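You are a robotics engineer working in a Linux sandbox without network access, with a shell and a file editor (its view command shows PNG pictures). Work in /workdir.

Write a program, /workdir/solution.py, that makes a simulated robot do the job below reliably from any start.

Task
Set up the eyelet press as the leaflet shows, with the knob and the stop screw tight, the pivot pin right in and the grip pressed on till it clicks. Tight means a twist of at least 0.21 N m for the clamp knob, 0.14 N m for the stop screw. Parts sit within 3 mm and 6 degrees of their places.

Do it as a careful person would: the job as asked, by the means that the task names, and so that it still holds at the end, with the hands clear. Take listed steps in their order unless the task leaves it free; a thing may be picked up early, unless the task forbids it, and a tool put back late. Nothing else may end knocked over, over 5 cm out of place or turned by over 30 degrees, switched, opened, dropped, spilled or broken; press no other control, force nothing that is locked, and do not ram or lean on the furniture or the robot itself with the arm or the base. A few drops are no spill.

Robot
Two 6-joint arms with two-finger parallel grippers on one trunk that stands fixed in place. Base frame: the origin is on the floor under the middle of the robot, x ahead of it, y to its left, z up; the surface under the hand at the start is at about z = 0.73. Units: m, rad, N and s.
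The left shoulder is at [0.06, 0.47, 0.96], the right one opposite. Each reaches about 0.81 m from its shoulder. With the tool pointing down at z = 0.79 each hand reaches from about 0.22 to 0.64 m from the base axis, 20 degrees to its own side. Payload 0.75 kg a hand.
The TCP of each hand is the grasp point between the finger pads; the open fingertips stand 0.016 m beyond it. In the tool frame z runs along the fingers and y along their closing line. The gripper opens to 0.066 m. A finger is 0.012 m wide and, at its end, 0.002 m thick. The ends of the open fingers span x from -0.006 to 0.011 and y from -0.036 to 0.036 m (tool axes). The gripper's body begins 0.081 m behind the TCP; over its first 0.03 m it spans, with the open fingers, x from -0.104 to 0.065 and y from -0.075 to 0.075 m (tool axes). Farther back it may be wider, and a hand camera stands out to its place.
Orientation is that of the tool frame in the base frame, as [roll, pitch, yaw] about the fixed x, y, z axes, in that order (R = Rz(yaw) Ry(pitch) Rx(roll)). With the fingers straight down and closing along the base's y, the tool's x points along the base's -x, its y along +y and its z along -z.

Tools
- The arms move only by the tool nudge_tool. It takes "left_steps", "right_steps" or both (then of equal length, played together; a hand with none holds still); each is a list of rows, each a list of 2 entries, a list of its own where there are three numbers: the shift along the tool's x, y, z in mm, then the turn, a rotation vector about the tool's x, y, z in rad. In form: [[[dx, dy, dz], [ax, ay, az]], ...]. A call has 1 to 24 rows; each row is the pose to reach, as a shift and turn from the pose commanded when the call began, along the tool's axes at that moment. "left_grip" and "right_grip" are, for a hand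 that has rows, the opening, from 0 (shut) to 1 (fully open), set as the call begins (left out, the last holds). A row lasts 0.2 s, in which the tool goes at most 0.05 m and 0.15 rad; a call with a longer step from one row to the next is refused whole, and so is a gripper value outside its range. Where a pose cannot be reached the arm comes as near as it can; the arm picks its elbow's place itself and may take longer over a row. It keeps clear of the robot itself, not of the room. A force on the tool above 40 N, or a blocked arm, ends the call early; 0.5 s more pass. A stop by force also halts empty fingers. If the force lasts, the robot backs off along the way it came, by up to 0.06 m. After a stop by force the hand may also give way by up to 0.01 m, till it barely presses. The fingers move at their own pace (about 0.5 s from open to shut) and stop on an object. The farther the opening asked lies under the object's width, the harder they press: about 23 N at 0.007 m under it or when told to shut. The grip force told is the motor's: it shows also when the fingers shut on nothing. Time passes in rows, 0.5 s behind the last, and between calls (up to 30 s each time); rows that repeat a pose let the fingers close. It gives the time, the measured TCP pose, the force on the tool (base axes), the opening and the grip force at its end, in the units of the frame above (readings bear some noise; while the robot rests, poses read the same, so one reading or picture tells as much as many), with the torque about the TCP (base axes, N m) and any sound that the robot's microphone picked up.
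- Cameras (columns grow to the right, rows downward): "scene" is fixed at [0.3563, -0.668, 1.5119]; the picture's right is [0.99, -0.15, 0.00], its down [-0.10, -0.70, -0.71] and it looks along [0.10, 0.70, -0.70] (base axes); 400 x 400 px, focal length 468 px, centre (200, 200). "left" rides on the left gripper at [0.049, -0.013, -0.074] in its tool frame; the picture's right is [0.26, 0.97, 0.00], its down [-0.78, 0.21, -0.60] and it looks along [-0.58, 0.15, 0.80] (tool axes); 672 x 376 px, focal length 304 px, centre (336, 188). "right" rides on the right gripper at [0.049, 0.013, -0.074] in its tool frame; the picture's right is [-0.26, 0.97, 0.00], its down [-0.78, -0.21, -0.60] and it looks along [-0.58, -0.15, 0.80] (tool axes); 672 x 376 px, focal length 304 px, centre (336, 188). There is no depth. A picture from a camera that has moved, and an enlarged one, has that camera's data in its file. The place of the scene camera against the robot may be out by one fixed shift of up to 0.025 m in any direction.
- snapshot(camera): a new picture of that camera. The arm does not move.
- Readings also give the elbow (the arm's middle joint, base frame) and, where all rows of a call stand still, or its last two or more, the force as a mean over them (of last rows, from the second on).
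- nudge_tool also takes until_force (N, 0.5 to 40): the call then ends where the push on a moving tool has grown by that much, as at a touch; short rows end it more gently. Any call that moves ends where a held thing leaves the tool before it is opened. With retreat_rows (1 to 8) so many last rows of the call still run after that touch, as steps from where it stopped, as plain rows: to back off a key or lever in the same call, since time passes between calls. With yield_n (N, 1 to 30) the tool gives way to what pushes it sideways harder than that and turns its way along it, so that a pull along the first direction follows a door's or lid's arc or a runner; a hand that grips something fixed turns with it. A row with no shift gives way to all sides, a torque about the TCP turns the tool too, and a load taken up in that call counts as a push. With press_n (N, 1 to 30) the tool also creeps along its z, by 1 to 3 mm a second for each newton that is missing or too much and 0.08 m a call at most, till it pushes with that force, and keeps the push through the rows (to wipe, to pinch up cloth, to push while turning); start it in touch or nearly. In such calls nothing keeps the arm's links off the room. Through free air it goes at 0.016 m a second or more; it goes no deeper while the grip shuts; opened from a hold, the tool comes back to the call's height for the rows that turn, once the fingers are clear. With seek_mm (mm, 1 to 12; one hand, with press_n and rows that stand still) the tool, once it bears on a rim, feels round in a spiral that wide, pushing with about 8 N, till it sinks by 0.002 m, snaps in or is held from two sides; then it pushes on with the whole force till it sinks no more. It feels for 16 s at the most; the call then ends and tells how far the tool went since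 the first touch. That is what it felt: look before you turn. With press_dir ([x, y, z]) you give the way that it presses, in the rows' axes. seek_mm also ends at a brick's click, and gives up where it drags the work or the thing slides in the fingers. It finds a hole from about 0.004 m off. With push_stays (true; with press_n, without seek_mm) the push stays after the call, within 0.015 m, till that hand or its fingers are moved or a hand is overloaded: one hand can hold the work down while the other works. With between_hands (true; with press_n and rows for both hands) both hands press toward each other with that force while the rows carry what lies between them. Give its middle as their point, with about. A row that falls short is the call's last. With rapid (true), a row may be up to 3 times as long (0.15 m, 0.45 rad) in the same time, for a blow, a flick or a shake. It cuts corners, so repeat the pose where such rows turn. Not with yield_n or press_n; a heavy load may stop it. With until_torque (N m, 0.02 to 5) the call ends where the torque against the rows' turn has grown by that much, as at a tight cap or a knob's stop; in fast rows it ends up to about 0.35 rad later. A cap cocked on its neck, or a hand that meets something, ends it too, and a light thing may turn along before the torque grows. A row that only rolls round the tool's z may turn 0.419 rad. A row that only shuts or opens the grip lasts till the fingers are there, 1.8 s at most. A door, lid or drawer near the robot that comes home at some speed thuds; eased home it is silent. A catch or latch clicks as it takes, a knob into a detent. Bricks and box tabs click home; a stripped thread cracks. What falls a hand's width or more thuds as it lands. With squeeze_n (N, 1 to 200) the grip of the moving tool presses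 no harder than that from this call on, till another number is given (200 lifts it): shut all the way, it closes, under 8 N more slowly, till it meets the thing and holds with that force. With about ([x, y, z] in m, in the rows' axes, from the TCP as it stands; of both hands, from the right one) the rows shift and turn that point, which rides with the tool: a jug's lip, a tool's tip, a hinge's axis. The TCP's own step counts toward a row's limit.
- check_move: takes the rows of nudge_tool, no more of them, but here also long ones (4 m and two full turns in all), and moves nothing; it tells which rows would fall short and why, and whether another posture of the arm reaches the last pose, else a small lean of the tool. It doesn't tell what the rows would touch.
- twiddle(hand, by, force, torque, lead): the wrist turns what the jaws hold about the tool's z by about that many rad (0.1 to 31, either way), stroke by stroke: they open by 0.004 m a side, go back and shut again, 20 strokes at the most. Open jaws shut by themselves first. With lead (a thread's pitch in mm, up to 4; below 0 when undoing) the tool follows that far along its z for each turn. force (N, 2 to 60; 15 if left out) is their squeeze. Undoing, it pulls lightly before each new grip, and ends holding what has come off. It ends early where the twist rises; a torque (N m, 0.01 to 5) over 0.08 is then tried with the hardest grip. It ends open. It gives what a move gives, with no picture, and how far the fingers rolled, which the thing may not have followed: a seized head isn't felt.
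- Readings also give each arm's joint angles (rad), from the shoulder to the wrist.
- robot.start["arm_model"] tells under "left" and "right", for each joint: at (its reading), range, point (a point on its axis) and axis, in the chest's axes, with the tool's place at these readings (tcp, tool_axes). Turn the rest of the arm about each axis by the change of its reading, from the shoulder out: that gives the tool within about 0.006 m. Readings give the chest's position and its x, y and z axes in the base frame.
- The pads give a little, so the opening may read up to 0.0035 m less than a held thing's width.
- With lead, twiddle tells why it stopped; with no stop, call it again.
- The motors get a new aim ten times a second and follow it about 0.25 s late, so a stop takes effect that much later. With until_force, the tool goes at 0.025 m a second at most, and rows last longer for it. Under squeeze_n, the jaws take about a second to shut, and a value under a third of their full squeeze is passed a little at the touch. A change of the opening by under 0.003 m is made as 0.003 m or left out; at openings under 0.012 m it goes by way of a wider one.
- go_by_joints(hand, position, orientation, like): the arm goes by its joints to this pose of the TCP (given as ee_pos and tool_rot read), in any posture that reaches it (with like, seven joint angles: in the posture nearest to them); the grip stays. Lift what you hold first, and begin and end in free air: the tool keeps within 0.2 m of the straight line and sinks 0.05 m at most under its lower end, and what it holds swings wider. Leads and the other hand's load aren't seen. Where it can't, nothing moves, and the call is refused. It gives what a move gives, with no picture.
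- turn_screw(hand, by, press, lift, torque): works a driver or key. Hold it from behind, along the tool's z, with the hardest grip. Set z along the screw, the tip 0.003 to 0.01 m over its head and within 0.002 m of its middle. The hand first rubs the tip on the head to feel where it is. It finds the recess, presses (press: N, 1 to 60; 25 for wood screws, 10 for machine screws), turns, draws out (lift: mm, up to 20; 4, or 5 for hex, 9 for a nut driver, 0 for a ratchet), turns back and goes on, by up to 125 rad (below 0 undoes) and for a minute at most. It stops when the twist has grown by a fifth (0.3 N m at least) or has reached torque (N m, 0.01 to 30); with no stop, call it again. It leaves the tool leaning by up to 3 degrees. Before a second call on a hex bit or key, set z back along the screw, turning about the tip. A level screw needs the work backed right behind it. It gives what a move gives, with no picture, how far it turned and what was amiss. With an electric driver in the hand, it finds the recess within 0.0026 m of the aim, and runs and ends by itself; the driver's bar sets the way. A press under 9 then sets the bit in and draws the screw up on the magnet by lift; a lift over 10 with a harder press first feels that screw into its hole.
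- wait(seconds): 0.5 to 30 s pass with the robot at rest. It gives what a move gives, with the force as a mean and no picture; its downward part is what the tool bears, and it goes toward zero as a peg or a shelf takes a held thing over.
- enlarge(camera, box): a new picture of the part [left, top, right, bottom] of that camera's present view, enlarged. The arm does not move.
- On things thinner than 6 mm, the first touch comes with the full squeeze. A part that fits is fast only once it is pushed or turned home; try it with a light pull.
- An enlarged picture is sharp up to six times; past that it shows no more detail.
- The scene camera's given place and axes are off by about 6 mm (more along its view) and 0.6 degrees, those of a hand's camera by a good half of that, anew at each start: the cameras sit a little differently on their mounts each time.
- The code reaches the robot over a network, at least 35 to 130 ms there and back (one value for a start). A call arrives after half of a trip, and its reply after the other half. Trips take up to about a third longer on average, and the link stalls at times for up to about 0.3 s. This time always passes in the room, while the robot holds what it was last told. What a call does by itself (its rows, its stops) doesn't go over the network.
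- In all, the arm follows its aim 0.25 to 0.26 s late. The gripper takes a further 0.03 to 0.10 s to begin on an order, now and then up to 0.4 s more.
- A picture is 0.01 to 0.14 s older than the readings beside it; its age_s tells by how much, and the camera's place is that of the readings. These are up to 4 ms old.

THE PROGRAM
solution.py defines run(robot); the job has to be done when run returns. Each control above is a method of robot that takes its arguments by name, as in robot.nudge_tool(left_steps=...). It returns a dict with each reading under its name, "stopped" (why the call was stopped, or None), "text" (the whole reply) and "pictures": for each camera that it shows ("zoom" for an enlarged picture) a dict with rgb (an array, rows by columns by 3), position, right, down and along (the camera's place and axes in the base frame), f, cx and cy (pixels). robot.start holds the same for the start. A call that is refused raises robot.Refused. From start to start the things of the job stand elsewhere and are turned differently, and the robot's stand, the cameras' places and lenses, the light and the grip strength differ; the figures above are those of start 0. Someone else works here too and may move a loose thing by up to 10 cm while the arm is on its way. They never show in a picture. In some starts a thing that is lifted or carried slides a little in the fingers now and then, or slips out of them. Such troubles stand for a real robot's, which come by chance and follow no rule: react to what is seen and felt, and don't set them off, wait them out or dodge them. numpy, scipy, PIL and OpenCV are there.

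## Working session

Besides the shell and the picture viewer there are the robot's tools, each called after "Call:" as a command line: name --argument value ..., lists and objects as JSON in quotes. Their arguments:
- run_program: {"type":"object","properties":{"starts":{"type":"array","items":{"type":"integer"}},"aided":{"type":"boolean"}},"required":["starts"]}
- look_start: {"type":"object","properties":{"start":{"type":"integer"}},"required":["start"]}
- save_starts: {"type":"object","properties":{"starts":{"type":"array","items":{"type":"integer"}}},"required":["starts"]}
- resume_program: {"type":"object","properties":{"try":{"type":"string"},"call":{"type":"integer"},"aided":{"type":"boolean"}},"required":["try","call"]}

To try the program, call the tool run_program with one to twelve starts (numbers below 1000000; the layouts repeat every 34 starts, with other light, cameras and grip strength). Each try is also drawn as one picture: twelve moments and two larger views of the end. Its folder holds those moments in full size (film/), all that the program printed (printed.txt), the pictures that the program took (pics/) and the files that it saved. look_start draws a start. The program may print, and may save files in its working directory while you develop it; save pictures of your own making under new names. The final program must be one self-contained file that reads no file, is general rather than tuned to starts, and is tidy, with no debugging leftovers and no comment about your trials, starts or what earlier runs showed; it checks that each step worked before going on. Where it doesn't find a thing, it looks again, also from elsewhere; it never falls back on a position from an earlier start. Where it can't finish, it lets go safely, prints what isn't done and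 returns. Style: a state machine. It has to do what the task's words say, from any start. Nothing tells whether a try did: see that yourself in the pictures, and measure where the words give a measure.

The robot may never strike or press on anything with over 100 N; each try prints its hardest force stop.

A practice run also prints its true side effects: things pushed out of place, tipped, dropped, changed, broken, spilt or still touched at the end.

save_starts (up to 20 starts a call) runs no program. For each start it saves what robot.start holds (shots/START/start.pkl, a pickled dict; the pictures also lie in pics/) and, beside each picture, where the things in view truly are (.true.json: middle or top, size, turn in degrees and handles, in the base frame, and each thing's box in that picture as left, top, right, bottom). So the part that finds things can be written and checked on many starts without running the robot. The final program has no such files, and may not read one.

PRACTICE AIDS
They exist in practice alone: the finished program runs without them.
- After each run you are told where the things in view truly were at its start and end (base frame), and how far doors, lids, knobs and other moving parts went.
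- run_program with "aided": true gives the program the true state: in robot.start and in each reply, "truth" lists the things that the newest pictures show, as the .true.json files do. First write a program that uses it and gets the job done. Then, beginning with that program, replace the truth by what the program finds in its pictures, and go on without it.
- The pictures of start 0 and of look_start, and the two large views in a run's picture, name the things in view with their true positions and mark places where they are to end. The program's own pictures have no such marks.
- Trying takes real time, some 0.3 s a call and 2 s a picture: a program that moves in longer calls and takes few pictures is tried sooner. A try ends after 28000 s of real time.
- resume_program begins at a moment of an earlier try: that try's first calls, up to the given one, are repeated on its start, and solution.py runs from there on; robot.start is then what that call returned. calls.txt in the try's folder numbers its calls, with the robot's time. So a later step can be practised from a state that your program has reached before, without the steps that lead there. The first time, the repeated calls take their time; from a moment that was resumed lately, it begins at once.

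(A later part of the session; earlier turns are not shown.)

```bash
cd /workdir && cat src/e_plan.py src/f_calib.py src/g_arm.py
```

```text
# ---------------------------------------------------------------- planning

BENCH_Z = 0.73
STAND_X, STAND_Z = 0.18, 0.835
STAND = (boxes_shape((-200, STAND_X / MM, -600, 600, 0, STAND_Z / MM)), UPRIGHT)
EASY_LOW = np.array([-2.9, -1.6, 0.45, -2.93, 0.2, -2.9])
EASY_HIGH = np.array([2.9, 1.19, 2.95, 2.93, 2.08, 2.9])
LEVERS = np.array([0.5, 0.55, 0.45, 0.28, 0.3, 0.28])
CAMERA = {"left": pose(rot(np.array([-31.15, -23.99, 72.43]) * DEG), (0.0478, -0.0132, -0.0745)),
          "right": pose(rot(np.array([-25.67, -33.39, 100.78]) * DEG), (0.0483, 0.0124, -0.0753))}


@lru_cache(maxsize=64)
def hand_balls(hand, width_mm):
    """Rows (x, y, z, radius) in the tool's axes that cover the gripper."""
    balls = []
    for z in (16.5, 13, 9, 4, -2, -9, -17, -27, -38, -50, -62, -75):
        back, front = np.interp(z, (-75, -51, 16.5), (-24, -27, -3.3)), np.interp(z, (-75, -50, -38, 16.5), (22, 27, 18, 7))
        inner, outer = 0.09 * (16.5 - z), np.interp(z, (-60, -41, -26, 16.5), (27.5, 25.5, 20, 1.6))
        for x in np.linspace(back, front, 3 if z > -5 else 5):
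            balls += [(x, side * (width_mm / 2 + y), z, np.clip((2 - z) / 11, 0, 3.5)) for y in (inner, outer) for side in (1, -1)]
    balls += [(x * (19 if abs(y) < 50 else 9), y, -94, 15) for x in (-1, 1) for y in range(-63, 64, 18)]
    balls += [(-10, 0, z, 33) for z in (-122, -145, -170)] + [(0, 0, -198, 36), (-48, 0, -127, 17)]
    balls += [(x, y, z, 13) for x, z in ((-98, -108), (-103, -119), (-86, -115), (-73, -126)) for y in (-12, 0, 12)]
    balls += [(53, 14 * SIDE[hand], -83, 14), (36, 12 * SIDE[hand], -90, 9), (-31, 0, -96, 12)]
    return np.array(balls) * MM


def body_balls(hand, q, width, held=None):
    """Centres and radii of the balls that cover an arm, and what it holds, at the joint angles q."""
    points, _, T = joint_frames(hand, q)
    balls = hand_balls(hand, round(width / MM))
    if held is not None:
        balls = np.vstack([balls, np.c_[held, np.zeros(len(held))]])
    limbs = np.vstack([np.linspace(points[2], points[4], 9)[1:], np.linspace(points[1], points[2], 6)[2:]])
    return np.vstack([apply(T, balls[:, :3]), limbs]), np.r_[balls[:, 3], np.full(len(limbs), 0.04)]


def off_stand(P):
    """Distance of an arm's balls from the robot's stand and, but for the upper arm's, from the feet of the arms."""
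    feet = np.maximum(np.hypot(P[:, 0] - 0.06, np.abs(P[:, 1]) - 0.47) - 0.075, P[:, 2] - 0.97)
    feet[-4:] = 1
    return np.minimum(np.maximum(P[:, 0] - STAND_X, P[:, 2] - STAND_Z), feet)


def strain(q):
    """A cost that grows as a posture nears the ends of the arm's range."""
    if not comfortable(q):
        return math.inf
    excess = np.maximum([q[1] - 1, 0.95 - q[2], q[2] - 2.6, 0.6 - q[4], q[4] - 1.8, abs(q[3]) - 2.2, abs(q[5]) - 2.5], 0)
    return 8 * excess @ excess + 0.3 * q[3] ** 2 + 0.05 * q[5] ** 2


def comfortable(q, slack=0.0):
    """Whether a posture keeps off the joint limits, the stretched elbow and the straight wrist."""
    return q is not None and (q > EASY_LOW + slack).all() and (q < EASY_HIGH - slack).all()


class Space:
    """The free space of one arm: obstacles are (shape, pose) pairs, rival is the other arm's balls."""

    def __init__(self, hand, obstacles, width, held=None, rival=None):
        self.hand, self.width, self.held, self.rival = hand, width, held, rival
        self.obstacles = [(shape, inv(T), apply(T, shape.middle)) for shape, T in obstacles]

    def room(self, q, width=None):
        """The smallest gap between the arm and anything else."""
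        P, r = body_balls(self.hand, q, self.width if width is None else width, self.held)
        least = min((P[:, 2] - r).min() - BENCH_Z, (off_stand(P) - r).min(), 0.06)
        for shape, back, middle in self.obstacles:
            near = np.linalg.norm(P - middle, axis=1) - r < shape.radius + max(least, 0)
            if near.any():
                least = min(least, (shape.distance(apply(back, P[near])) - r[near]).min())
        if self.rival is not None:
            least = min(least, (cdist(P, self.rival[0]) - r[:, None] - self.rival[1]).min() - 0.008)
        return least

    def crowding(self, q, width):
        """A cost that grows as the arm nears other things; infinite where it would touch one."""
        P, r = body_balls(self.hand, q, width)
        gaps = [P[:, 2] - r - BENCH_Z, off_stand(P) - r - 0.005]
        if min(g.min() for g in gaps) < 0.001:
            return math.inf
        for shape, back, middle in self.obstacles:
            near = np.linalg.norm(P - middle, axis=1) - r < shape.radius + 0.012
            if near.any():
                gaps.append(np.ones(len(P)))
                gaps[-1][near] = shape.distance(apply(back, P[near])) - r[near]
        if self.rival is not None:
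            gaps.append((cdist(P, self.rival[0]) - self.rival[1]).min(1) - r - 0.008)
        gaps = np.array(gaps)
        gaps = np.r_[gaps[:, r < 0.005].min(1), gaps[:, r >= 0.005].min(1) / 2]
        return np.exp(-gaps / 0.0025).sum() * 4 if gaps.min() > 0.001 else math.inf

    def passable(self, a, b, margin):
        n = int(np.abs((b - a) * [0.6, 0.6, 0.5, 0.2, 0.25, 0.12]).sum() / 0.015) + 2
        order = sorted(range(1, n), key=lambda i: -(i & -i))
        return all(self.room(a + (b - a) * i / n) > margin for i in order)

    def raised(self, q, height):
        """A posture above q, drawn toward the shoulder as far as the arm's length demands."""
        T = forward(self.hand, q)
        inward = unit((SHOULDER[self.hand] - T[:3, 3]) * [1, 1, 0])
        for draw in (0, 0.04, 0.08, 0.15):
            above = inverse(self.hand, shifted(T, EZ * height + inward * draw))
            if comfortable(above) and np.abs(above - q).max() < 1.5:
                return above
        return q - [0, 2 * height, 0, 0, 0, 0]

    def escape(self, q, margin):
        """Postures that lead from q by short steps to where there is more room."""
        path = [q]
        while len(path) < 8 and (room := self.room(path[-1])) < 1.3 * margin:
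            T, options = forward(self.hand, path[-1]), []
            for d in itertools.product((-1, 0, 1), (-1, 0, 1), (1, 0)):
                step, beyond = (inverse(self.hand, shifted(T, unit(d) * length)) for length in (0.01, 0.03))
                if comfortable(step) and comfortable(beyond) and np.abs(step - path[-1]).max() < 0.3:
                    gain = self.room(step) - room
                    options.append((min(gain, 10 * gain) + (self.room(beyond) - room) / 2, step))
            gain, step = max(options, key=lambda option: option[0], default=(0, q))
            if gain < 0.001:
                break
            path.append(step)
        return path

    def route(self, a, b, margin):
        """Postures that lead from a to b through free space, the closer together the less room there is; or None."""
        out, back = self.escape(a, margin), self.escape(b, margin)
        between = self.connect(out[-1], back[-1], margin)
        if between is None:
            return None
        path = [a]
        for q in out[1:] + between + back[-2::-1]:
            while (left := norm((q - path[-1]) * LEVERS)) > 1e-6:
                path.append(path[-1] + (q - path[-1]) * min(1, np.clip(1.2 * self.room(path[-1]), 0.007, 0.034) / left))
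        return path[1:-1] + [b]

    def connect(self, a, b, margin):
        """Corners of a way from a to b that keeps the margin, as far as its ends allow; or None."""
        least = min(self.room(a), self.room(b))
        margin = min(margin, 0.8 * least - 0.0005, least - 0.0005)
        if self.passable(a, b, margin):
            return [b]
        for height in (0.04, 0.09, 0.16, 0.24):
            path = [a, self.raised(a, height), self.raised(b, height), b]
            if all(self.passable(p, q, margin) for p, q in zip(path, path[1:])):
                return path[1:]
        return self.explore(a, b, margin) or self.explore(a, b, min(margin, margin / 2))

    def explore(self, a, b, margin):
        """Grows a random tree from each end until the two meet."""
        rng = np.random.default_rng(1)
        low = np.maximum(np.minimum(a, b) - [0.6, 0.9, 0.6, 0.8, 0.5, 0.8], EASY_LOW)
        high = np.minimum(np.maximum(a, b) + [0.3, 0.1, 0.6, 0.8, 0.5, 0.8], EASY_HIGH)
        trees = [[[a]], [[b]]]
        for k in range(1500):
            own, other = trees[k % 2], trees[1 - k % 2]
            aim = rng.uniform(low, high)
            branch = min(own, key=lambda p: norm(p[-1] - aim))
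            tip = branch[-1] + (aim - branch[-1]) * min(1, rng.uniform(0.1, 0.6) / norm(aim - branch[-1]))
            if self.room(tip) > margin and self.passable(branch[-1], tip, margin):
                own.append(branch + [tip])
                mate = min(other, key=lambda p: norm(p[-1] - tip))
                if self.passable(tip, mate[-1], margin):
                    path = own[-1] + mate[::-1]
                    return (path[::-1] if k % 2 else path)[1:]
        return None


# ------------------------------------------------------------- calibration

def twists(points, axes, about):
    """How a point moves and turns with each joint, one column a joint."""
    return np.vstack([np.cross(axes, about - points).T, axes.T])


class Calibration:
    """Joint offsets, camera mounts and the press's pose, learnt from the hand cameras' sights of the press."""

    def __init__(self):
        self.offset = {h: np.zeros(6) for h in HANDS}
        self.mount = dict(CAMERA)
        self.mount_seen = {h: (CAMERA[h], spread(0.003, 0.006)) for h in HANDS}
        self.recent = {h: [] for h in HANDS}
        self.press = None
        self.sights = []

    def true_angles(self, hand, q):
        """Motor angles corrected by the offsets and by what the last sights near them left unexplained."""
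        total, extra = 0.15, np.zeros(6)
        for age, (near, rest) in enumerate(self.recent[hand][::-1]):
            weight = 0.5 ** age * math.exp(-0.5 * (norm(q - near) / 0.3) ** 2)
            total, extra = total + weight, extra + weight * rest
        return q + self.offset[hand] + extra / total

    def motor_angles(self, hand, q):
        guess = q - self.offset[hand]
        return guess + q - self.true_angles(hand, guess)

    def tool(self, hand, q):
        return forward(hand, self.true_angles(hand, q))

    def _mismatch(self, hand, q, seen, cover):
        points, axes, tool = joint_frames(hand, q + self.offset[hand])
        camera = tool @ self.mount[hand]
        T = camera @ seen
        by_joints = twists(points, axes, T[:3, 3])
        R = tool[:3, :3]
        by_mount = np.hstack([np.vstack([R, np.zeros((3, 3))]), twists(tool[:3, 3], R.T, T[:3, 3])])
        M = np.kron(np.eye(2), camera[:3, :3])
        weight = np.linalg.inv(M @ cover @ M.T + by_joints @ by_joints.T * JOINT_NOISE ** 2)
        return np.concatenate(gap(T, self.press)), by_joints, by_mount, weight

    def add(self, hand, q, camera, fit, solve=True):
        """Takes in a fit of the press that was made with the camera thought to be at that pose."""
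        M = np.kron(np.eye(2), camera[:3, :3])
        cover = M.T @ np.linalg.inv(fit.info + spread(0.1, 0.5)) @ M
        sight = (hand, q, inv(camera) @ fit.T, cover)
        self.sights = self.sights[:30] + self.sights[30:][-30:] + [sight]
        if self.press is None:
            self.press = pose(rot(EZ * heading(fit.T[:3, 0])), np.r_[fit.T[:2, 3], BENCH_Z])
        if solve:
            self.solve()
        error, by_joints, _, weight = self._mismatch(*sight)
        self.recent[hand] = self.recent[hand][-3:] + [(q, JOINT_NOISE ** 2 * by_joints.T @ weight @ error)]
        return math.sqrt(error @ weight @ error / 6)

    def solve(self):
        for _ in range(3 if len(self.sights) < 20 else 1):
            H, b = np.zeros((28, 28)), np.zeros(28)
            for k, hand in enumerate(HANDS):
                o, m = slice(12 * k, 12 * k + 6), slice(12 * k + 6, 12 * k + 12)
                H[o, o] = np.diag(OFFSET_SPREAD ** -2.0)
                b[o] = -H[o, o] @ self.offset[hand]
                seen, H[m, m] = self.mount_seen[hand]
                b[m] = H[m, m] @ np.concatenate(gap(UPRIGHT, seen @ inv(self.mount[hand])))
            H[24:, 24:] = np.diag([1.0, 1.0, 0.0005 ** -2, 1.0])
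            b[26] = H[26, 26] * (BENCH_Z - self.press[2, 3])
            for sight in self.sights:
                error, by_joints, by_mount, weight = self._mismatch(*sight)
                if sum(s[0] == sight[0] for s in self.sights) > 5:
                    weight = weight / (1 + error @ weight @ error / 60)
                J, k = np.zeros((6, 28)), 12 * HANDS.index(sight[0])
                J[:, k:k + 12], J[:, 24:] = np.hstack([by_joints, by_mount]), -np.eye(6)[:, [0, 1, 2, 5]]
                H += J.T @ weight @ J
                b += J.T @ weight @ error
            step = np.linalg.solve(H, b)
            for k, hand in enumerate(HANDS):
                self.offset[hand] = self.offset[hand] + step[12 * k:12 * k + 6]
                self.mount[hand] = nudged(UPRIGHT, step[12 * k + 6:12 * k + 12]) @ self.mount[hand]
            self.press = nudged(self.press, np.r_[step[24:27], 0, 0, step[27]])


JOINT_NOISE = 0.0012
OFFSET_SPREAD = np.array([0.012, 0.01, 0.01, 0.035, 0.025, 0.05])


# -------------------------------------------------------------------- arms

OPEN, EMPTY = 0.066, 0.0025
PINCH = np.array([0.002, 0, 0.008])
PARKED = np.array([-0.5, -0.5, 2.0, 0.0, 1.6, 0.0])
# A joint rests off its command by: a constant, a share of its load, its friction, and friction that grows with the load.
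LAG = np.array([[0, 0, 4, 0], [4, 2.6, 11, 1.4], [0, 2.2, 4, 1.8], [0, 8, 4.5, 3], [0, 6, 6, 2], [0, 0, 5, 0]]) * MM
LAG_SPREAD = np.array([[1, 0, 1, 0], [3, 0.7, 3, 0.4], [4, 1.5, 3, 0.8], [1, 3, 1, 2], [1, 4, 1, 2], [1, 1, 1, 1]]) * MM
STIFFNESS = np.array([90, 135, 200, 40, 80, 14])
LAG_NOISE = np.array([1.3, 1.7, 2.2, 3.5, 3.0, 3.5]) * MM


class Trouble(Exception):
    """A step did not go as planned."""


def joint_load(hand, q):
    """Torque of the arm's own weight about each joint."""
    P, axes, T = joint_frames(hand, q)
    torque = np.zeros(6)
    for last, mass, centre in ((2, 0.8, 0.3 * P[1] + 0.7 * P[2]), (3, 0.75, (P[2] + P[4]) / 2),
                               (5, 0.12, P[4] + 0.045 * T[:3, 2]), (6, 0.7, apply(T, (-0.012, 0, -0.11)))):
        torque[:last] += 9.81 * mass * np.cross(centre - P[:last], axes[:last])[:, 2]
    return torque


def lag_terms(hand, q, way):
    load = joint_load(hand, q)
    return np.c_[np.ones(6), load, -way, -way * np.abs(load)]


class Arm:
    """One arm. It is told true joint angles and leads its soft joints by as much as they lag."""

    def __init__(self, robot, hand, calibration):
        self.robot, self.hand, self.calibration = robot, hand, calibration
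        self.lag, self.doubt = LAG.copy(), np.array([np.diag(s ** 2) for s in LAG_SPREAD])
        self.way, self.command, self.opening, self.told, self.heard = np.zeros(6), None, OPEN, OPEN, ""
        self.q = np.delete(robot.start[hand + "_joint angles"], 2)
        self.read(robot.start)
        self.aim = self.q

    def read(self, reply):
        self.reply, self.width = reply, round(float(reply[self.hand + "_grip_width"]), 4)
        R = Rotation.from_euler("xyz", reply[self.hand + "_tool_rot"]).as_matrix()
        self.q = np.delete(reply[self.hand + "_joint angles"], 2)
        self.read_pose(pose(R, reply[self.hand + "_ee_pos"]))
        self.heard += " ".join(line for line in reply.get("text", "").splitlines() if line.startswith("heard"))

    def clicked(self):
        return "snap" in self.heard or "click" in self.heard

    def read_pose(self, T):
        q = inverse(self.hand, T, self.q)
        if q is not None and np.abs(q - self.q).max() < 0.2:
            self.q = q

    def angles(self):
        return self.calibration.true_angles(self.hand, self.q)

    def tool(self):
        return forward(self.hand, self.angles())

    def camera(self):
        return self.tool() @ self.calibration.mount[self.hand]

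    def jump(self, command):
        """Sets the motors' command outright."""
        T = forward(self.hand, command)
        self.read(self.robot.go_by_joints(hand=self.hand, position=T[:3, 3].tolist(), like=np.insert(command, 2, 0).tolist(),
                                          orientation=Rotation.from_matrix(T[:3, :3]).as_euler("xyz").tolist()))
        self.command, self.aim, self.way = command, self.q, np.zeros(6)

    def relax(self):
        """Commands the arm to where it is, so that it presses on nothing."""
        self.jump(self.q - (lag_terms(self.hand, self.q, np.zeros(6)) * self.lag).sum(1))

    def send(self, commands, **options):
        """Plays motor commands as rows, once the fingers have moved; tells why they were cut short, if they were."""
        if self.command is None:
            self.relax()
        poses, last = [self.command] * int(self.opening != self.told), self.command
        self.told = self.opening
        for command in commands:
            d, w = gap(forward(self.hand, last), forward(self.hand, command))
            n = int(max(norm(d) / 0.045, norm(w) / 0.135)) + 1
            poses += list(np.linspace(last, command, n + 1)[1:])
            last = command
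        for first in range(0, len(poses), 24):
            back, batch = inv(forward(self.hand, self.command)), poses[first:first + 24]
            steps = [back @ forward(self.hand, q) for q in batch]
            rows = [[(T[:3, 3] / MM).tolist(), rotvec(T[:3, :3]).tolist()] for T in steps]
            self.read(self.robot.nudge_tool(**{self.hand + "_steps": rows, self.hand + "_grip": self.opening / OPEN}, **options))
            self.command = batch[-1]
            reason = self.reply["stopped"]
            if reason:
                self.relax()
                return reason
        return None

    def follow(self, path, pace=0.035, free=True, push=(0, 0, 0), **options):
        """Goes through true postures, so far a row; a free move, one that touches nothing, teaches the lag."""
        start = self.q if free else self.aim
        commands, last = [], start
        for posture in path:
            posture = self.calibration.motor_angles(self.hand, posture)
            n = int(norm((posture - last) * LEVERS) / pace) + 1
            for k, q in enumerate(np.linspace(last, posture, n + 1)[1:]):
                way = np.clip(self.way + (posture - last) / n / LAG_NOISE, -1, 1)
                if np.abs(way - self.way)[:3].max() > 1 and norm(posture - last) / n > 0.006:
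                    here = q - (posture - last) / n
                    commands.append(here - (lag_terms(self.hand, here, 0.8 * way) * self.lag).sum(1))
                self.way = way
                commands.append(q - (lag_terms(self.hand, q, way) * self.lag).sum(1))
            last = posture
        points, axes, T = joint_frames(self.hand, last)
        commands = list(commands + np.dot(push, twists(points, axes, apply(T, PINCH))[:3]) / STIFFNESS)
        end, self.aim = commands.pop(), last
        before = commands[-1] if commands else end if self.command is None else self.command
        reason = self.send(commands + [before + (end - before) * s for s in (0.6, 0.88, 1, 1)], **options)
        if free and reason:
            raise Trouble("the " + self.hand + " arm was stopped: " + str(reason))
        if free:
            self.learn(norm(last - start))
        return reason

    def learn(self, travel):
        terms = lag_terms(self.hand, self.q, self.way)
        for j in range(6):
            self.doubt[j, 0, 0] += (LAG_SPREAD[j, 0] * (0.35 + min(travel, 1))) ** 2
            gain = self.doubt[j] @ terms[j] / (terms[j] @ self.doubt[j] @ terms[j] + LAG_NOISE[j] ** 2)
            self.lag[j] += gain * np.clip(self.q[j] - self.aim[j], -0.015, 0.015)
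            self.doubt[j] -= np.outer(gain, terms[j] @ self.doubt[j])
        self.lag = np.clip(self.lag, LAG - 5 * LAG_SPREAD, LAG + 5 * LAG_SPREAD)

    def postures(self, poses, start=None):
        """True joint angles along straight lines through the poses."""
        q = self.calibration.true_angles(self.hand, self.aim) if start is None else start
        path, last = [], forward(self.hand, q)
        for T in poses:
            d, w = gap(last, T)
            n = int(max(norm(d) / 0.015, norm(w) / 0.1)) + 1
            for i in range(1, n + 1):
                ahead = inverse(self.hand, blend(last, T, i / n), q)
                if ahead is None or np.abs(ahead - q).max() > 0.9 or not comfortable(ahead, -0.08):
                    raise Trouble("the " + self.hand + " arm cannot follow a line")
                path.append(q := ahead)
            last = T
        return path

    def line(self, *poses, pace=0.008, free=True, **options):
        return self.follow(self.postures(poses, self.angles() if free else None), pace, free, **options)

    def settle(self, T, point=(0, 0, 0.008), limit=0.0006, tries=5):
        """Repeats a move until a point of the tool is within limit (one, or one for each base axis) of its place."""
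        for _ in range(tries):
            if norm((apply(T, point) - apply(self.tool(), point)) / limit) < 1 and norm(gap(T, self.tool())[1]) < DEG:
                return
            self.line(T)

    def grip(self, opening, squeeze=200):
        if self.command is None:
            self.relax()
        self.opening = min(opening, OPEN)
        self.send([self.command], squeeze_n=squeeze)
```

```bash
cd /workdir && cat src/j_hold.py src/k_work.py
```

```text
# --------------------------------------------------------- choosing a grasp

class Seat:
    """A part's place in the press's frame, what it goes into and which way, and where (mm before the place) it does so."""

    def __init__(self, host, R, place, way, entry, rim, release=0, hands=HANDS):
        self.host, self.T, self.way, self.hands = host, pose(R, np.multiply(place, MM)), unit(way), hands
        self.entry, self.rim, self.release = entry * MM, rim * MM, release * MM

    def before(self, frame, distance):
        return frame @ shifted(self.T, -self.way * distance)


NOTCH = 7.5
FORWARD = rot(-EZ * 90 * DEG) @ LEVEL
SEATS = {"shoe": Seat("press", None, (0.4, 0, 14.3), EX, 62, 56), "die": Seat("shoe", None, (0.4, 0, 14.2), -EZ, 13, 9.3, 1),
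         "knob": Seat("shoe", None, (-59.8, 0, 5.6), -EZ, 22, 18, 5.2), "screw": Seat("press", None, (0, -38, 111), -EZ, 13, 9, 5.2),
         "spring": Seat("press", None, (0, 0, 120), -EZ, 7, 3), "ram": Seat("press", None, (0, 0, 46), -EZ, 106, 100),
         "lever": Seat("press", FORWARD, (0, 44, 164), (0, 1, -0.17), 29, 24, hands=["right"]),
         "pin": Seat("press", rot(EZ * math.pi) @ LEVEL, (14.5, 44, 164), EX, 33, 29, 8, hands=["left"]),
         "grip": Seat("lever", FORWARD, (0, -94, 164), EY, 41, 36.5, 20)}
# Where each part may be pinched: how far along it (mm), its width there (mm), and the cost of that choice.
PINCHES = {"shoe": [(-50, 29.8, 0), (-60, 29.8, 2), (-35, 29.8, 0), (-20, 29.8, 1)],
           "die": [(15, 22, 0), (17.5, 22, 0.5), (12, 22, 1.5), (4, 12.3, 4)],
           "knob": [(32.5, 27.2, 0), (35.5, 27.2, 1.5), (29, 27.2, 2), (11, 5.4, 7)],
           "screw": [(28, 21.2, 0), (31, 21.2, 2), (15, 10.5, 5)], "spring": [(17, 21.5, 0)],
           "ram": [(105, 26, 0), (70, 13.9, 4)], "lever": [(78, 12.1, 0), (92, 12.1, 4), (80, 15.3, 1), (95, 15.3, 4)],
           "pin": [(39.5, 17.8, 0), (43, 17.8, 1.5)], "grip": [(31, 21.3, 0), (42, 21.3, 2)]}
REARS = {"shoe": pose(rot(-EY * 90 * DEG), (-0.086, 0, 0.005)), "pin": pose(None, (0, 0, 0.047)), "grip": pose(None, (0, 0, 0.064))}
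DEPTHS = {"shoe": (13,), "lever": (7, 11.5, 13.5)}


class Hold:
    """A way to hold a part: the part's pose G in the tool's frame, and its width between the fingers."""

    def __init__(self, G, width, cost=0.0, firm=False):
        self.G, self.width, self.cost, self.firm = G, width, cost, firm


@lru_cache(maxsize=None)
def holds(name):
    """The ways to pinch a part; those that keep its leading end from the hand's camera cost more."""
    found = []
    for (along, width, cost), lean in itertools.product(PINCHES[name], [*range(-170, 171, 10)] + [-55, 55] * (name == "die")):
        for depth, yaw in itertools.product(DEPTHS.get(name, (7, 11.5)), (0,) if name in TURNED else (0, math.pi)):
            R, pinch = tool_axes(yaw, lean * DEG), np.array([0, 0, along], float)
            if name == "lever":
                R = rot(EZ * 90 * DEG * (width > 13)) @ LEVEL @ R
            if name == "shoe":
                pinch = np.array([along, 0, 3.5 * math.cos(lean * DEG) + 5.6 * abs(math.sin(lean * DEG)) + 2.9])
            G = inv(pose(R, (pinch - R @ (2.2, 0, depth)) * MM))
            balls = hand_balls("left", round(width) + 2)
            if (name in TURNED or abs(lean) <= 70) and (SHAPES[name].distance(apply(inv(G), balls[:, :3])) > balls[:, 3] - 0.0025 * (balls[:, 3] > 0.0025)).all():
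                tip = apply(inv(CAMERA["left"]), G[:3, 3] + G[:3, 0] * 0.02 * (name == "shoe"))
                blind = 4 * (abs(tip[1]) > 0.55 * tip[2])
                ideal = 70 if name in ("pin", "grip") else 0
                found.append(Hold(G, width * MM, cost + blind + 0.2 * (depth - 7) + ((abs(lean) - ideal) / 70) ** 2,
                                  cost == 0 and depth == 7 and abs(lean) <= 70))
    return found


def flipped(T):
    """The spring's pose, end for end."""
    return T @ pose(rot(EX * math.pi), (0, 0, 0.026))


def alike(name, T, step=15):
    """All the poses in which a part looks the same as in T."""
    if name not in TURNED:
        return [T] + [T @ pose(rot(EZ * math.pi))] * (name == "lever")
    R = rot(EZ * heading(T[:3, 2])) @ rot(EY * math.acos(np.clip(T[2, 2], -1, 1)))
    poses = [pose(R @ rot(EZ * spin * DEG), T[:3, 3]) for spin in np.arange(0, 360, step)]
    return poses + [flipped(P) for P in poses if name == "spring"]


def matched(name, T, like):
    """Of the poses in which a part looks the same as in T, the one nearest to another."""
    if name not in TURNED:
        return min(alike(name, T), key=lambda P: norm(gap(P, like)[1]))
    if name == "spring" and T[:3, 2] @ like[:3, 2] < 0:
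        T = flipped(T)
    return pose(rot(swing(like[:3, 2], T[:3, 2])) @ like[:3, :3], T[:3, 3])


def squared(name, G):
    """A round part's pose in the tool's frame, spun so that its y lies along the fingers' closing line."""
    x = unit(np.cross(EY, G[:3, 2]))
    return pose(np.c_[x, np.cross(G[:3, 2], x), G[:3, 2]], G[:3, 3]) if name in TURNED else G


class Place:
    """A pose P of a part, the shifts by which it gets clear, the hands that may serve it and how far their jaws may slant.

    A part that is let go there comes to rest at the place that it settles to. The rival is where the other arm will be.
    """

    def __init__(self, P, exits, hands=HANDS, slant=0.1, seated=False, goal=False, settles=None, rival=None):
        self.P, self.exits, self.hands, self.slant, self.rival = P, exits, hands, slant, rival
        self.seated, self.goal, self.settles = seated, goal or seated, settles or self


class Stance:
    """The tool's pose T where a hand takes a part from a place or leaves it there."""

    def __init__(self, hand, hold, T, place):
        self.hand, self.hold, self.T, self.place = hand, hold, T, place
        self.q = inverse(hand, T)
        self.cost = strain(self.q) + (0 if place.seated else 8 * T[2, 1] ** 2)
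        self.checked, self.opening, self.back = False, OPEN, EZ

    def passage(self, space, shifts, width):
        """The worst cost met when the tool is shifted so."""
        worst, last = 0.0, self.q
        for d in shifts:
            q = inverse(self.hand, shifted(self.T, d))
            if not comfortable(q) or np.abs(q - last).max() > 0.8:
                return math.inf
            worst, last = max(worst, space.crowding(q, width) + strain(q) - strain(self.q)), q
            if worst == math.inf:
                break
        return worst

    def check(self, space):
        """Adds the cost of nearby things, and settles how wide the fingers open and how the empty hand comes and goes."""
        self.checked, space = True, copy.copy(space)
        space.rival = space.rival or self.place.rival
        extra, self.opening = min((space.crowding(self.q, self.hold.width + gap) + cost, self.hold.width + gap)
                                  for gap, cost in ((0.02, 0), (0.012, 0.5), (0.007, 2)))
        if extra < math.inf:
            ways = [(-self.T[:3, 2], 0), (unit(EZ - self.T[:3, 1] * self.T[2, 1]), 0.7)]
            coming, self.back = min(((self.passage(space, np.outer((0.012, 0.03, 0.06), way), self.opening) + cost, way)
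                                     for way, cost in ways), key=lambda option: option[0])
            stops = [np.zeros(3)] + self.place.exits
            shifts = [d for a, b in zip(stops, stops[1:]) for d in np.linspace(a, b, int(norm(b - a) / 0.025) + 2)]
            extra += (coming + self.passage(space, shifts, self.hold.width)) / 2
        self.cost += extra


def cheapest_chain(name, places, spaces, held=None):
    """The cost and the stances, taking and leaving by turns, that bring a part from the first place, or a hand, to a goal.

    Stances are checked against the surroundings only when they come into question.
    """
    grips = [held] * bool(held) + [(hand, hold) for hand in spaces for hold in holds(name)]
    table = {}
    for i, place in enumerate(places):
        poses = np.array(alike(name, place.P))
        for k, (hand, hold) in enumerate(grips):
            served = hand in place.hands and (place.settles is place or hold.width < 0.014)
            tools = poses[:len(poses) * served] @ inv(hold.G)
            slant = 0.8 if held and k == 0 else place.slant
            tools = tools[(tools[:, 2, 2] < (0.2 if place.seated else -0.3)) & (np.abs(tools[:, 2, 1]) < slant)]
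            table[i, k] = sorted((Stance(hand, hold, T, place) for T in tools), key=lambda stance: stance.cost)
    onward = np.array([math.inf if place.goal else 0 for place in places])
    source = [places.index(place.settles) for place in places]
    costs = np.array([[table[i, k][0].cost if table[i, k] else math.inf for k in range(len(grips))] for i in range(len(places))])
    fees = np.array([hold.cost + 7 for _, hold in grips])
    while True:
        in_hand = [np.r_[0, np.full(len(grips) - 1, math.inf)] if held else costs[0] + fees]
        lying = [(in_hand[0] + costs).min(1)]
        for _ in range(3):
            in_hand.append(((lying[-1] + onward)[:, None] + costs[source]).min(0) + fees)
            lying.append((in_hand[-1] + costs).min(1))
        total, moves, place = min((lying[n][i], n, i) for n in range(4) for i in np.flatnonzero(onward))
        if total == math.inf:
            return total, []
        cells = []
        for n in range(moves, -1, -1):
            k = (in_hand[n] + costs[place]).argmin()
            cells.append((place, k))
            place = (lying[n - 1] + onward + costs[source, k]).argmin() if n else 0
            cells += [(source[place], k)] * bool(n or not held)
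        cell = next((cell for cell in cells[-1:] + cells if not table[cell][0].checked), None)
        if cell is None:
            return total, [table[cell][0] for cell in cells[::-1]]
        table[cell][0].check(spaces[grips[cell[1]][0]])
        table[cell].sort(key=lambda stance: stance.cost)
        costs[cell] = table[cell][0].cost


def best_sweep(name, P, spaces):
    """The stances, in clockwise order, of the longest easy stroke that turns a part which stands at P."""
    best = (math.inf, [])
    for hand, hold in [(hand, hold) for hand in spaces for hold in holds(name) if hold.firm]:
        ring = [Stance(hand, hold, A @ inv(hold.G), Place(P, [], seated=True)) for A in alike(name, P, NOTCH)[::-1]]
        costs = [s.cost + spaces[hand].crowding(s.q, hold.width + 0.012) if s.cost < best[0] else math.inf for s in ring]
        for first in range(len(ring)):
            worst = costs[first]
            for n in range(1, 19):
                last, worst = (first + n) % len(ring), max(worst, costs[(first + n) % len(ring)])
                if worst == math.inf or np.abs(ring[last].q - ring[last - 1].q).max() > 0.5:
                    break
                cost = worst + 4 * (1 + hold.G[2, 2]) + 70 / n
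                if cost < best[0]:
                    best = (cost, (ring * 2)[first:first + n + 1])
    return best[1]


def best_poke(name, P, spaces):
    """The easiest stance in which shut fingertips bear on the rear end of a part that sits at P."""
    rear, options = P @ REARS[name], []
    place = Place(rear, [rear[:3, 2] * 0.015], seated=True)
    for hand, lean in itertools.product(spaces, range(-60, 61, 15)):
        R = tool_axes(0, lean * DEG)
        tip = np.array([2.6 + 4.9 * np.sign(lean), 0, 16.2]) * MM
        hold = Hold(inv(pose(R, -R @ tip)), 0)
        for stance in [Stance(hand, hold, A @ inv(hold.G), place) for A in alike("pin", rear)]:
            if stance.cost < math.inf:
                cost = stance.cost + stance.passage(spaces[hand], [np.zeros(3)] + place.exits, 0) + 2 * (lean / 60) ** 2
                options += [(-cost, stance)] * bool(cost < math.inf)
    return next(iter(best_of(options, 1)), None)


# ------------------------------------------------------------------ handling

LIFT = EZ * 0.035
# The lever stays in its place only once the pin is in, so the two hands fit them together.
MATES = {"lever": "pin", "pin": "lever"}
# The tilts in which a part may be put down on the bench.
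LAID = {"shoe": (0,), "die": (0, 62), "knob": (90, 180), "screw": (90, 180), "spring": (0, 90), "ram": (86,), "lever": (90,),
        "pin": (85, 180), "grip": (90,)}


class Handler(Cell):
    """Takes parts up and puts them down."""

    def __init__(self, robot):
        super().__init__(robot)
        self.placed, self.trodden, self.last_seen, self.booked = set(), np.zeros((0, 2)), {}, {}

    def holder(self, name):
        return next((hand for hand, (held, _) in self.held.items() if held == name), None)

    def frame(self, name):
        """The press's pose as it is implied by what a part goes into."""
        host, press = SEATS[name].host, self.calibration.press
        if host not in self.placed:
            return press
        return matched(host, self.things[host], press @ SEATS[host].T) @ inv(SEATS[host].T)

    def ground(self):
        """The edges of the stretch of bench on which things have been seen to stand."""
        corners = [apply(T, np.vstack(SHAPES[n].pieces)[::3])[:, :2] for n, T in self.things.items() if n in RESTS]
        corners += [self.trodden, apply(self.calibration.press, [(-0.2, -0.12, 0), (-0.2, 0.25, 0), (0.05, 0, 0)])[:, :2]]
        hull = ConvexHull(np.vstack(corners))
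        self.trodden = hull.points[hull.vertices]
        return hull.equations

    def stations(self, name, count, goal, drop):
        """Places where a part may be put down: at so many clear spots for each hand, and as many for both."""
        edges, shape = self.ground(), SHAPES[name]
        taken = self.obstacles([name])
        if name != "shoe" and "shoe" not in self.placed:
            taken.append((SHAPES["shoe"], shifted(SEATS["shoe"].before(self.calibration.press, 0.08), -EZ * 0.014)))

        def room(P):
            inside = -(P[:, :2] @ edges[:, :2].T + edges[:, 2]).max(1)
            return np.min([s.distance(apply(inv(T), P)) for s, T in taken] + [3 * inside + 0.06], axis=0)

        cells = np.array([(x, y, BENCH_Z + 0.005) for x in np.arange(0.28, 0.62, 0.01) for y in np.arange(-0.4, 0.45, 0.01)])
        tight = np.maximum(0.07 + shape.radius - room(cells), 0) ** 2 * 40 + np.maximum(0.33 - cells[:, 0], 0)
        reach = [np.abs(np.linalg.norm((cells - SHOULDER[hand])[:, :2], axis=1) - 0.42) for hand in HANDS]
        turns = [rot(EZ * yaw * DEG) @ rot(EY * tilt * DEG) for tilt in LAID[name]
                 for yaw in range(0, 360, 30 if tilt % 180 or name == "shoe" else 360)]
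        places = []
        for far in (reach + [np.maximum(*reach)]) * count:
            spot = cells[(tight + far).argmin()]
            tight += 10 * (np.linalg.norm(cells - spot, axis=1) < 0.055)
            for R in turns:
                if room(apply(laid(name, R, spot), shape.P[::len(shape.P) // 60])).min() > 0.008:
                    places.append(Place(shifted(laid(name, R, spot), EZ * drop), [LIFT], goal=goal))
                    for roll in (-1, 1) * (name == "lever" and not goal):
                        places.append(Place(laid(name, R @ rot(EZ * roll * 90 * DEG), spot), [LIFT]))
                        tipped = shifted(laid(name, R @ rot(EZ * roll * 52 * DEG), spot), EZ * 0.005)
                        places.append(Place(tipped, [LIFT], slant=0.8, settles=places[-1]))
        return places

    def spaces(self, name, *without):
        """The free space of each hand that is at liberty to handle a part."""
        return {hand: Space(hand, self.obstacles((name,) + without), OPEN, None, self.steadying and self.body(self.steadying))
                for hand in HANDS if self.held.get(hand, [name])[0] == name}

    def plan(self, name, aside=False, without=(), drop=0.0):
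        """Stances that bring a part to its seat, or only out of the way; more places on the bench are tried as need be."""
        frame, seat = self.frame(name), SEATS[name]
        hand = self.holder(name)
        held = hand and (hand, Hold(squared(name, self.held[hand][1]), self.arms[hand].width + 0.001))
        spaces = self.spaces(name, *without)
        out, chain = frame[:3, :3] @ seat.way * (seat.release - seat.entry), []
        for count in (0, 1, 4):
            places = [] if held else [Place(self.things[name], [LIFT + EZ * 0.015 * (name == "ram")], slant=0.75)]
            places += self.stations(name, count, aside, drop)
            if not aside:
                places.append(Place(seat.before(frame, seat.release), [out] + [out + EZ * 0.02] * (name == "shoe"), seat.hands,
                                    slant=2, seated=True, rival=self.booked.get(MATES.get(name))))
            if any(place.goal for place in places):
                cost, chain = cheapest_chain(name, places, spaces, held)
                if cost < (18, 36)[count > 0] - 8 * bool(held):
                    break
        if chain and name in MATES and not aside:
            last = chain[-1]
            self.booked[name] = body_balls(last.hand, last.q, last.opening)
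        return chain

    def plan_past_others(self, name):
        """A part and its stances: this one, or first a loose one that lies on it, in its way in or in the hands' way."""
        seat, frame = SEATS[name], self.frame(name)
        loose = [other for other in SEATS if other in self.things and other != name and other not in self.placed]
        swept = [(seat.before(frame, d), 0.004) for d in np.linspace(0, seat.entry, 4)]
        if name in self.things:
            swept += [(shifted(self.things[name], EZ * rise), 0.0015) for rise in (0.005, 0.015)]

        def clearance(other):
            P = apply(self.things[other], SHAPES[other].P[::9])
            return min(SHAPES[name].distance(apply(inv(T), P)).min() - margin for T, margin in swept)

        loose.sort(key=clearance)
        for other in itertools.takewhile(lambda other: clearance(other) < 0, loose):
            if chain := self.plan(other, aside=True):
                return other, chain
        own = self.plan(name)
        if not own or max(stance.cost for stance in own) > 12:
            near = [other for other in loose if clearance(other) < 0.09]
            for other in near:
                easier = self.plan(name, without=[other] if own else near)
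                if easier and (not own or max(stance.cost for stance in easier) < 8) and (chain := self.plan(other, aside=True)):
                    return other, chain
        return name, own

    def aimed(self, name, stance):
        """The tool's pose for a stance, by the latest sight of the part."""
        return matched(name, self.things[name], stance.T @ stance.hold.G) @ inv(stance.hold.G)

    def forget(self, name):
        self.last_seen[name] = middle(name, self.things.pop(name))
        self.certainty.pop(name, None)

    def refresh(self, hand, name):
        """Looks closely at a resting part. If it is gone it is forgotten, and so is a board that has gone with it."""
        if self.sharpen(hand, name):
            return
        for board in [board for board in BOARDS if board in self.things]:
            under = [(SHAPES[board], self.things[board])]
            load = [part for part in SEATS if part in self.things and floor_under(middle(part, self.things[part]), under) > BENCH_Z]
            if name in load and not self.sharpen(hand, board):
                for thing in set(load + [board]) - {name}:
                    self.forget(thing)
        self.forget(name)
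        raise Trouble("the " + name + " is not where it was")

    def seize(self, name, stance):
        """Comes to a part in two stages, looking at each, and grips it; gives the tool's pose."""
        hand, arm, T = stance.hand, self.arms[stance.hand], stance.T
        self.park(OTHER[hand])
        self.withdraw(hand)
        arm.opening = OPEN
        self.travel(hand, inverse(hand, shifted(T, stance.back * 0.06)))
        self.way_out[hand] = (T, stance.back * 0.06, stance.opening)
        for distance in (0.024, 0):
            if self.in_sight(hand, name):
                self.refresh(hand, name)
            T = self.aimed(name, stance)
            if norm(gap(T, stance.T)[0]) > 0.006 or norm(gap(T, stance.T)[1]) > 10 * DEG:
                raise Trouble("the " + name + " lies otherwise than was thought")
            arm.opening = stance.opening
            arm.line(shifted(T, stance.back * (distance + 0.002)))
        arm.settle(T, PINCH, (0.0015, 0.0015, 0.001))
        note("at part", (inv(T) @ arm.tool())[:3, 3] / MM)
        before = inv(arm.tool()) @ self.things[name]
        arm.grip(0)
        note("gripped", name, arm.width / MM, arm.reply[hand + "_finger_force"])
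        if abs(arm.width - stance.hold.width) > 0.005:
            raise Trouble("the fingers missed the " + name)
        self.held[hand] = (name, shifted(before, EY * (middle(name, stance.hold.G) - middle(name, before))[1]))
        del self.things[name], self.way_out[hand]
        return T

    def take(self, name, stance):
        T = self.seize(name, stance)
        self.way_out[stance.hand] = (T, stance.place.exits[0], stance.opening)
        self.withdraw(stance.hand)
        self.check_held(stance.hand)

    def check_grip(self, hand):
        if self.arms[hand].width < EMPTY:
            raise Trouble("the " + self.held[hand][0] + " has slipped out")

    def check_held(self, hand, view=None):
        """Makes sure that a part is still in the fingers, and measures how it sits there."""
        self.check_grip(hand)
        if not self.inspect(hand, view):
            raise Trouble("the " + self.held[hand][0] + " is not made out in the fingers")

    def let_go(self, stance):
        """Opens the fingers and draws the hand away."""
        arm = self.arms[stance.hand]
        name, G = self.held.pop(stance.hand)
        self.things[name] = arm.tool() @ G
        self.certainty.pop(name, None)
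        self.way_out[stance.hand] = (arm.tool(), stance.back * 0.06, stance.opening)
        self.withdraw(stance.hand)

    def carried(self, hand, P, like):
        """The tool's pose, near like, that gives the held part the pose P."""
        name, G = self.held[hand]
        return matched(name, P, like @ G) @ inv(G)

    def put(self, stance):
        """Lays the held part on the bench."""
        hand, arm, P = stance.hand, self.arms[stance.hand], stance.T @ stance.hold.G
        name = self.held[hand][0]
        self.park(OTHER[hand])
        self.travel(hand, inverse(hand, shifted(stance.T, stance.place.exits[-1])))
        self.check_grip(hand)
        self.inspect(hand)
        T = self.carried(hand, P, stance.T)
        self.way_out[hand] = (T, LIFT, stance.opening)
        arm.line(shifted(T, EZ * 0.004))
        arm.line(shifted(T, -EZ * 0.0005), pace=0.003, free=False)
        self.let_go(stance)
        self.things[name] = matched(name, stance.place.settles.P, self.things[name])
        if not self.in_sight(hand, name):
            self.visit(hand, middle(name, P), 0.17 + SHAPES[name].radius, without=[name])
        self.refresh(hand, name)

    def free(self, hand):
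        """Rids a hand of its part, whatever way it is held, by lowering it until it touches."""
        if hand in self.held:
            arm = self.arms[hand]
            self.park(hand)
            T = arm.tool()
            fall = apply(T, np.vstack([self.held_points(hand), (0, 0, 0.02)]))[:, 2].min() - floor_under(T[:3, 3], self.obstacles())
            arm.line(shifted(T, -EZ * (fall - 0.002)), free=False, until_force=20)
            self.last_seen[self.held.pop(hand)[0]] = arm.tool()[:3, 3]
            self.way_out[hand] = (arm.tool(), EZ * fall, OPEN)
```

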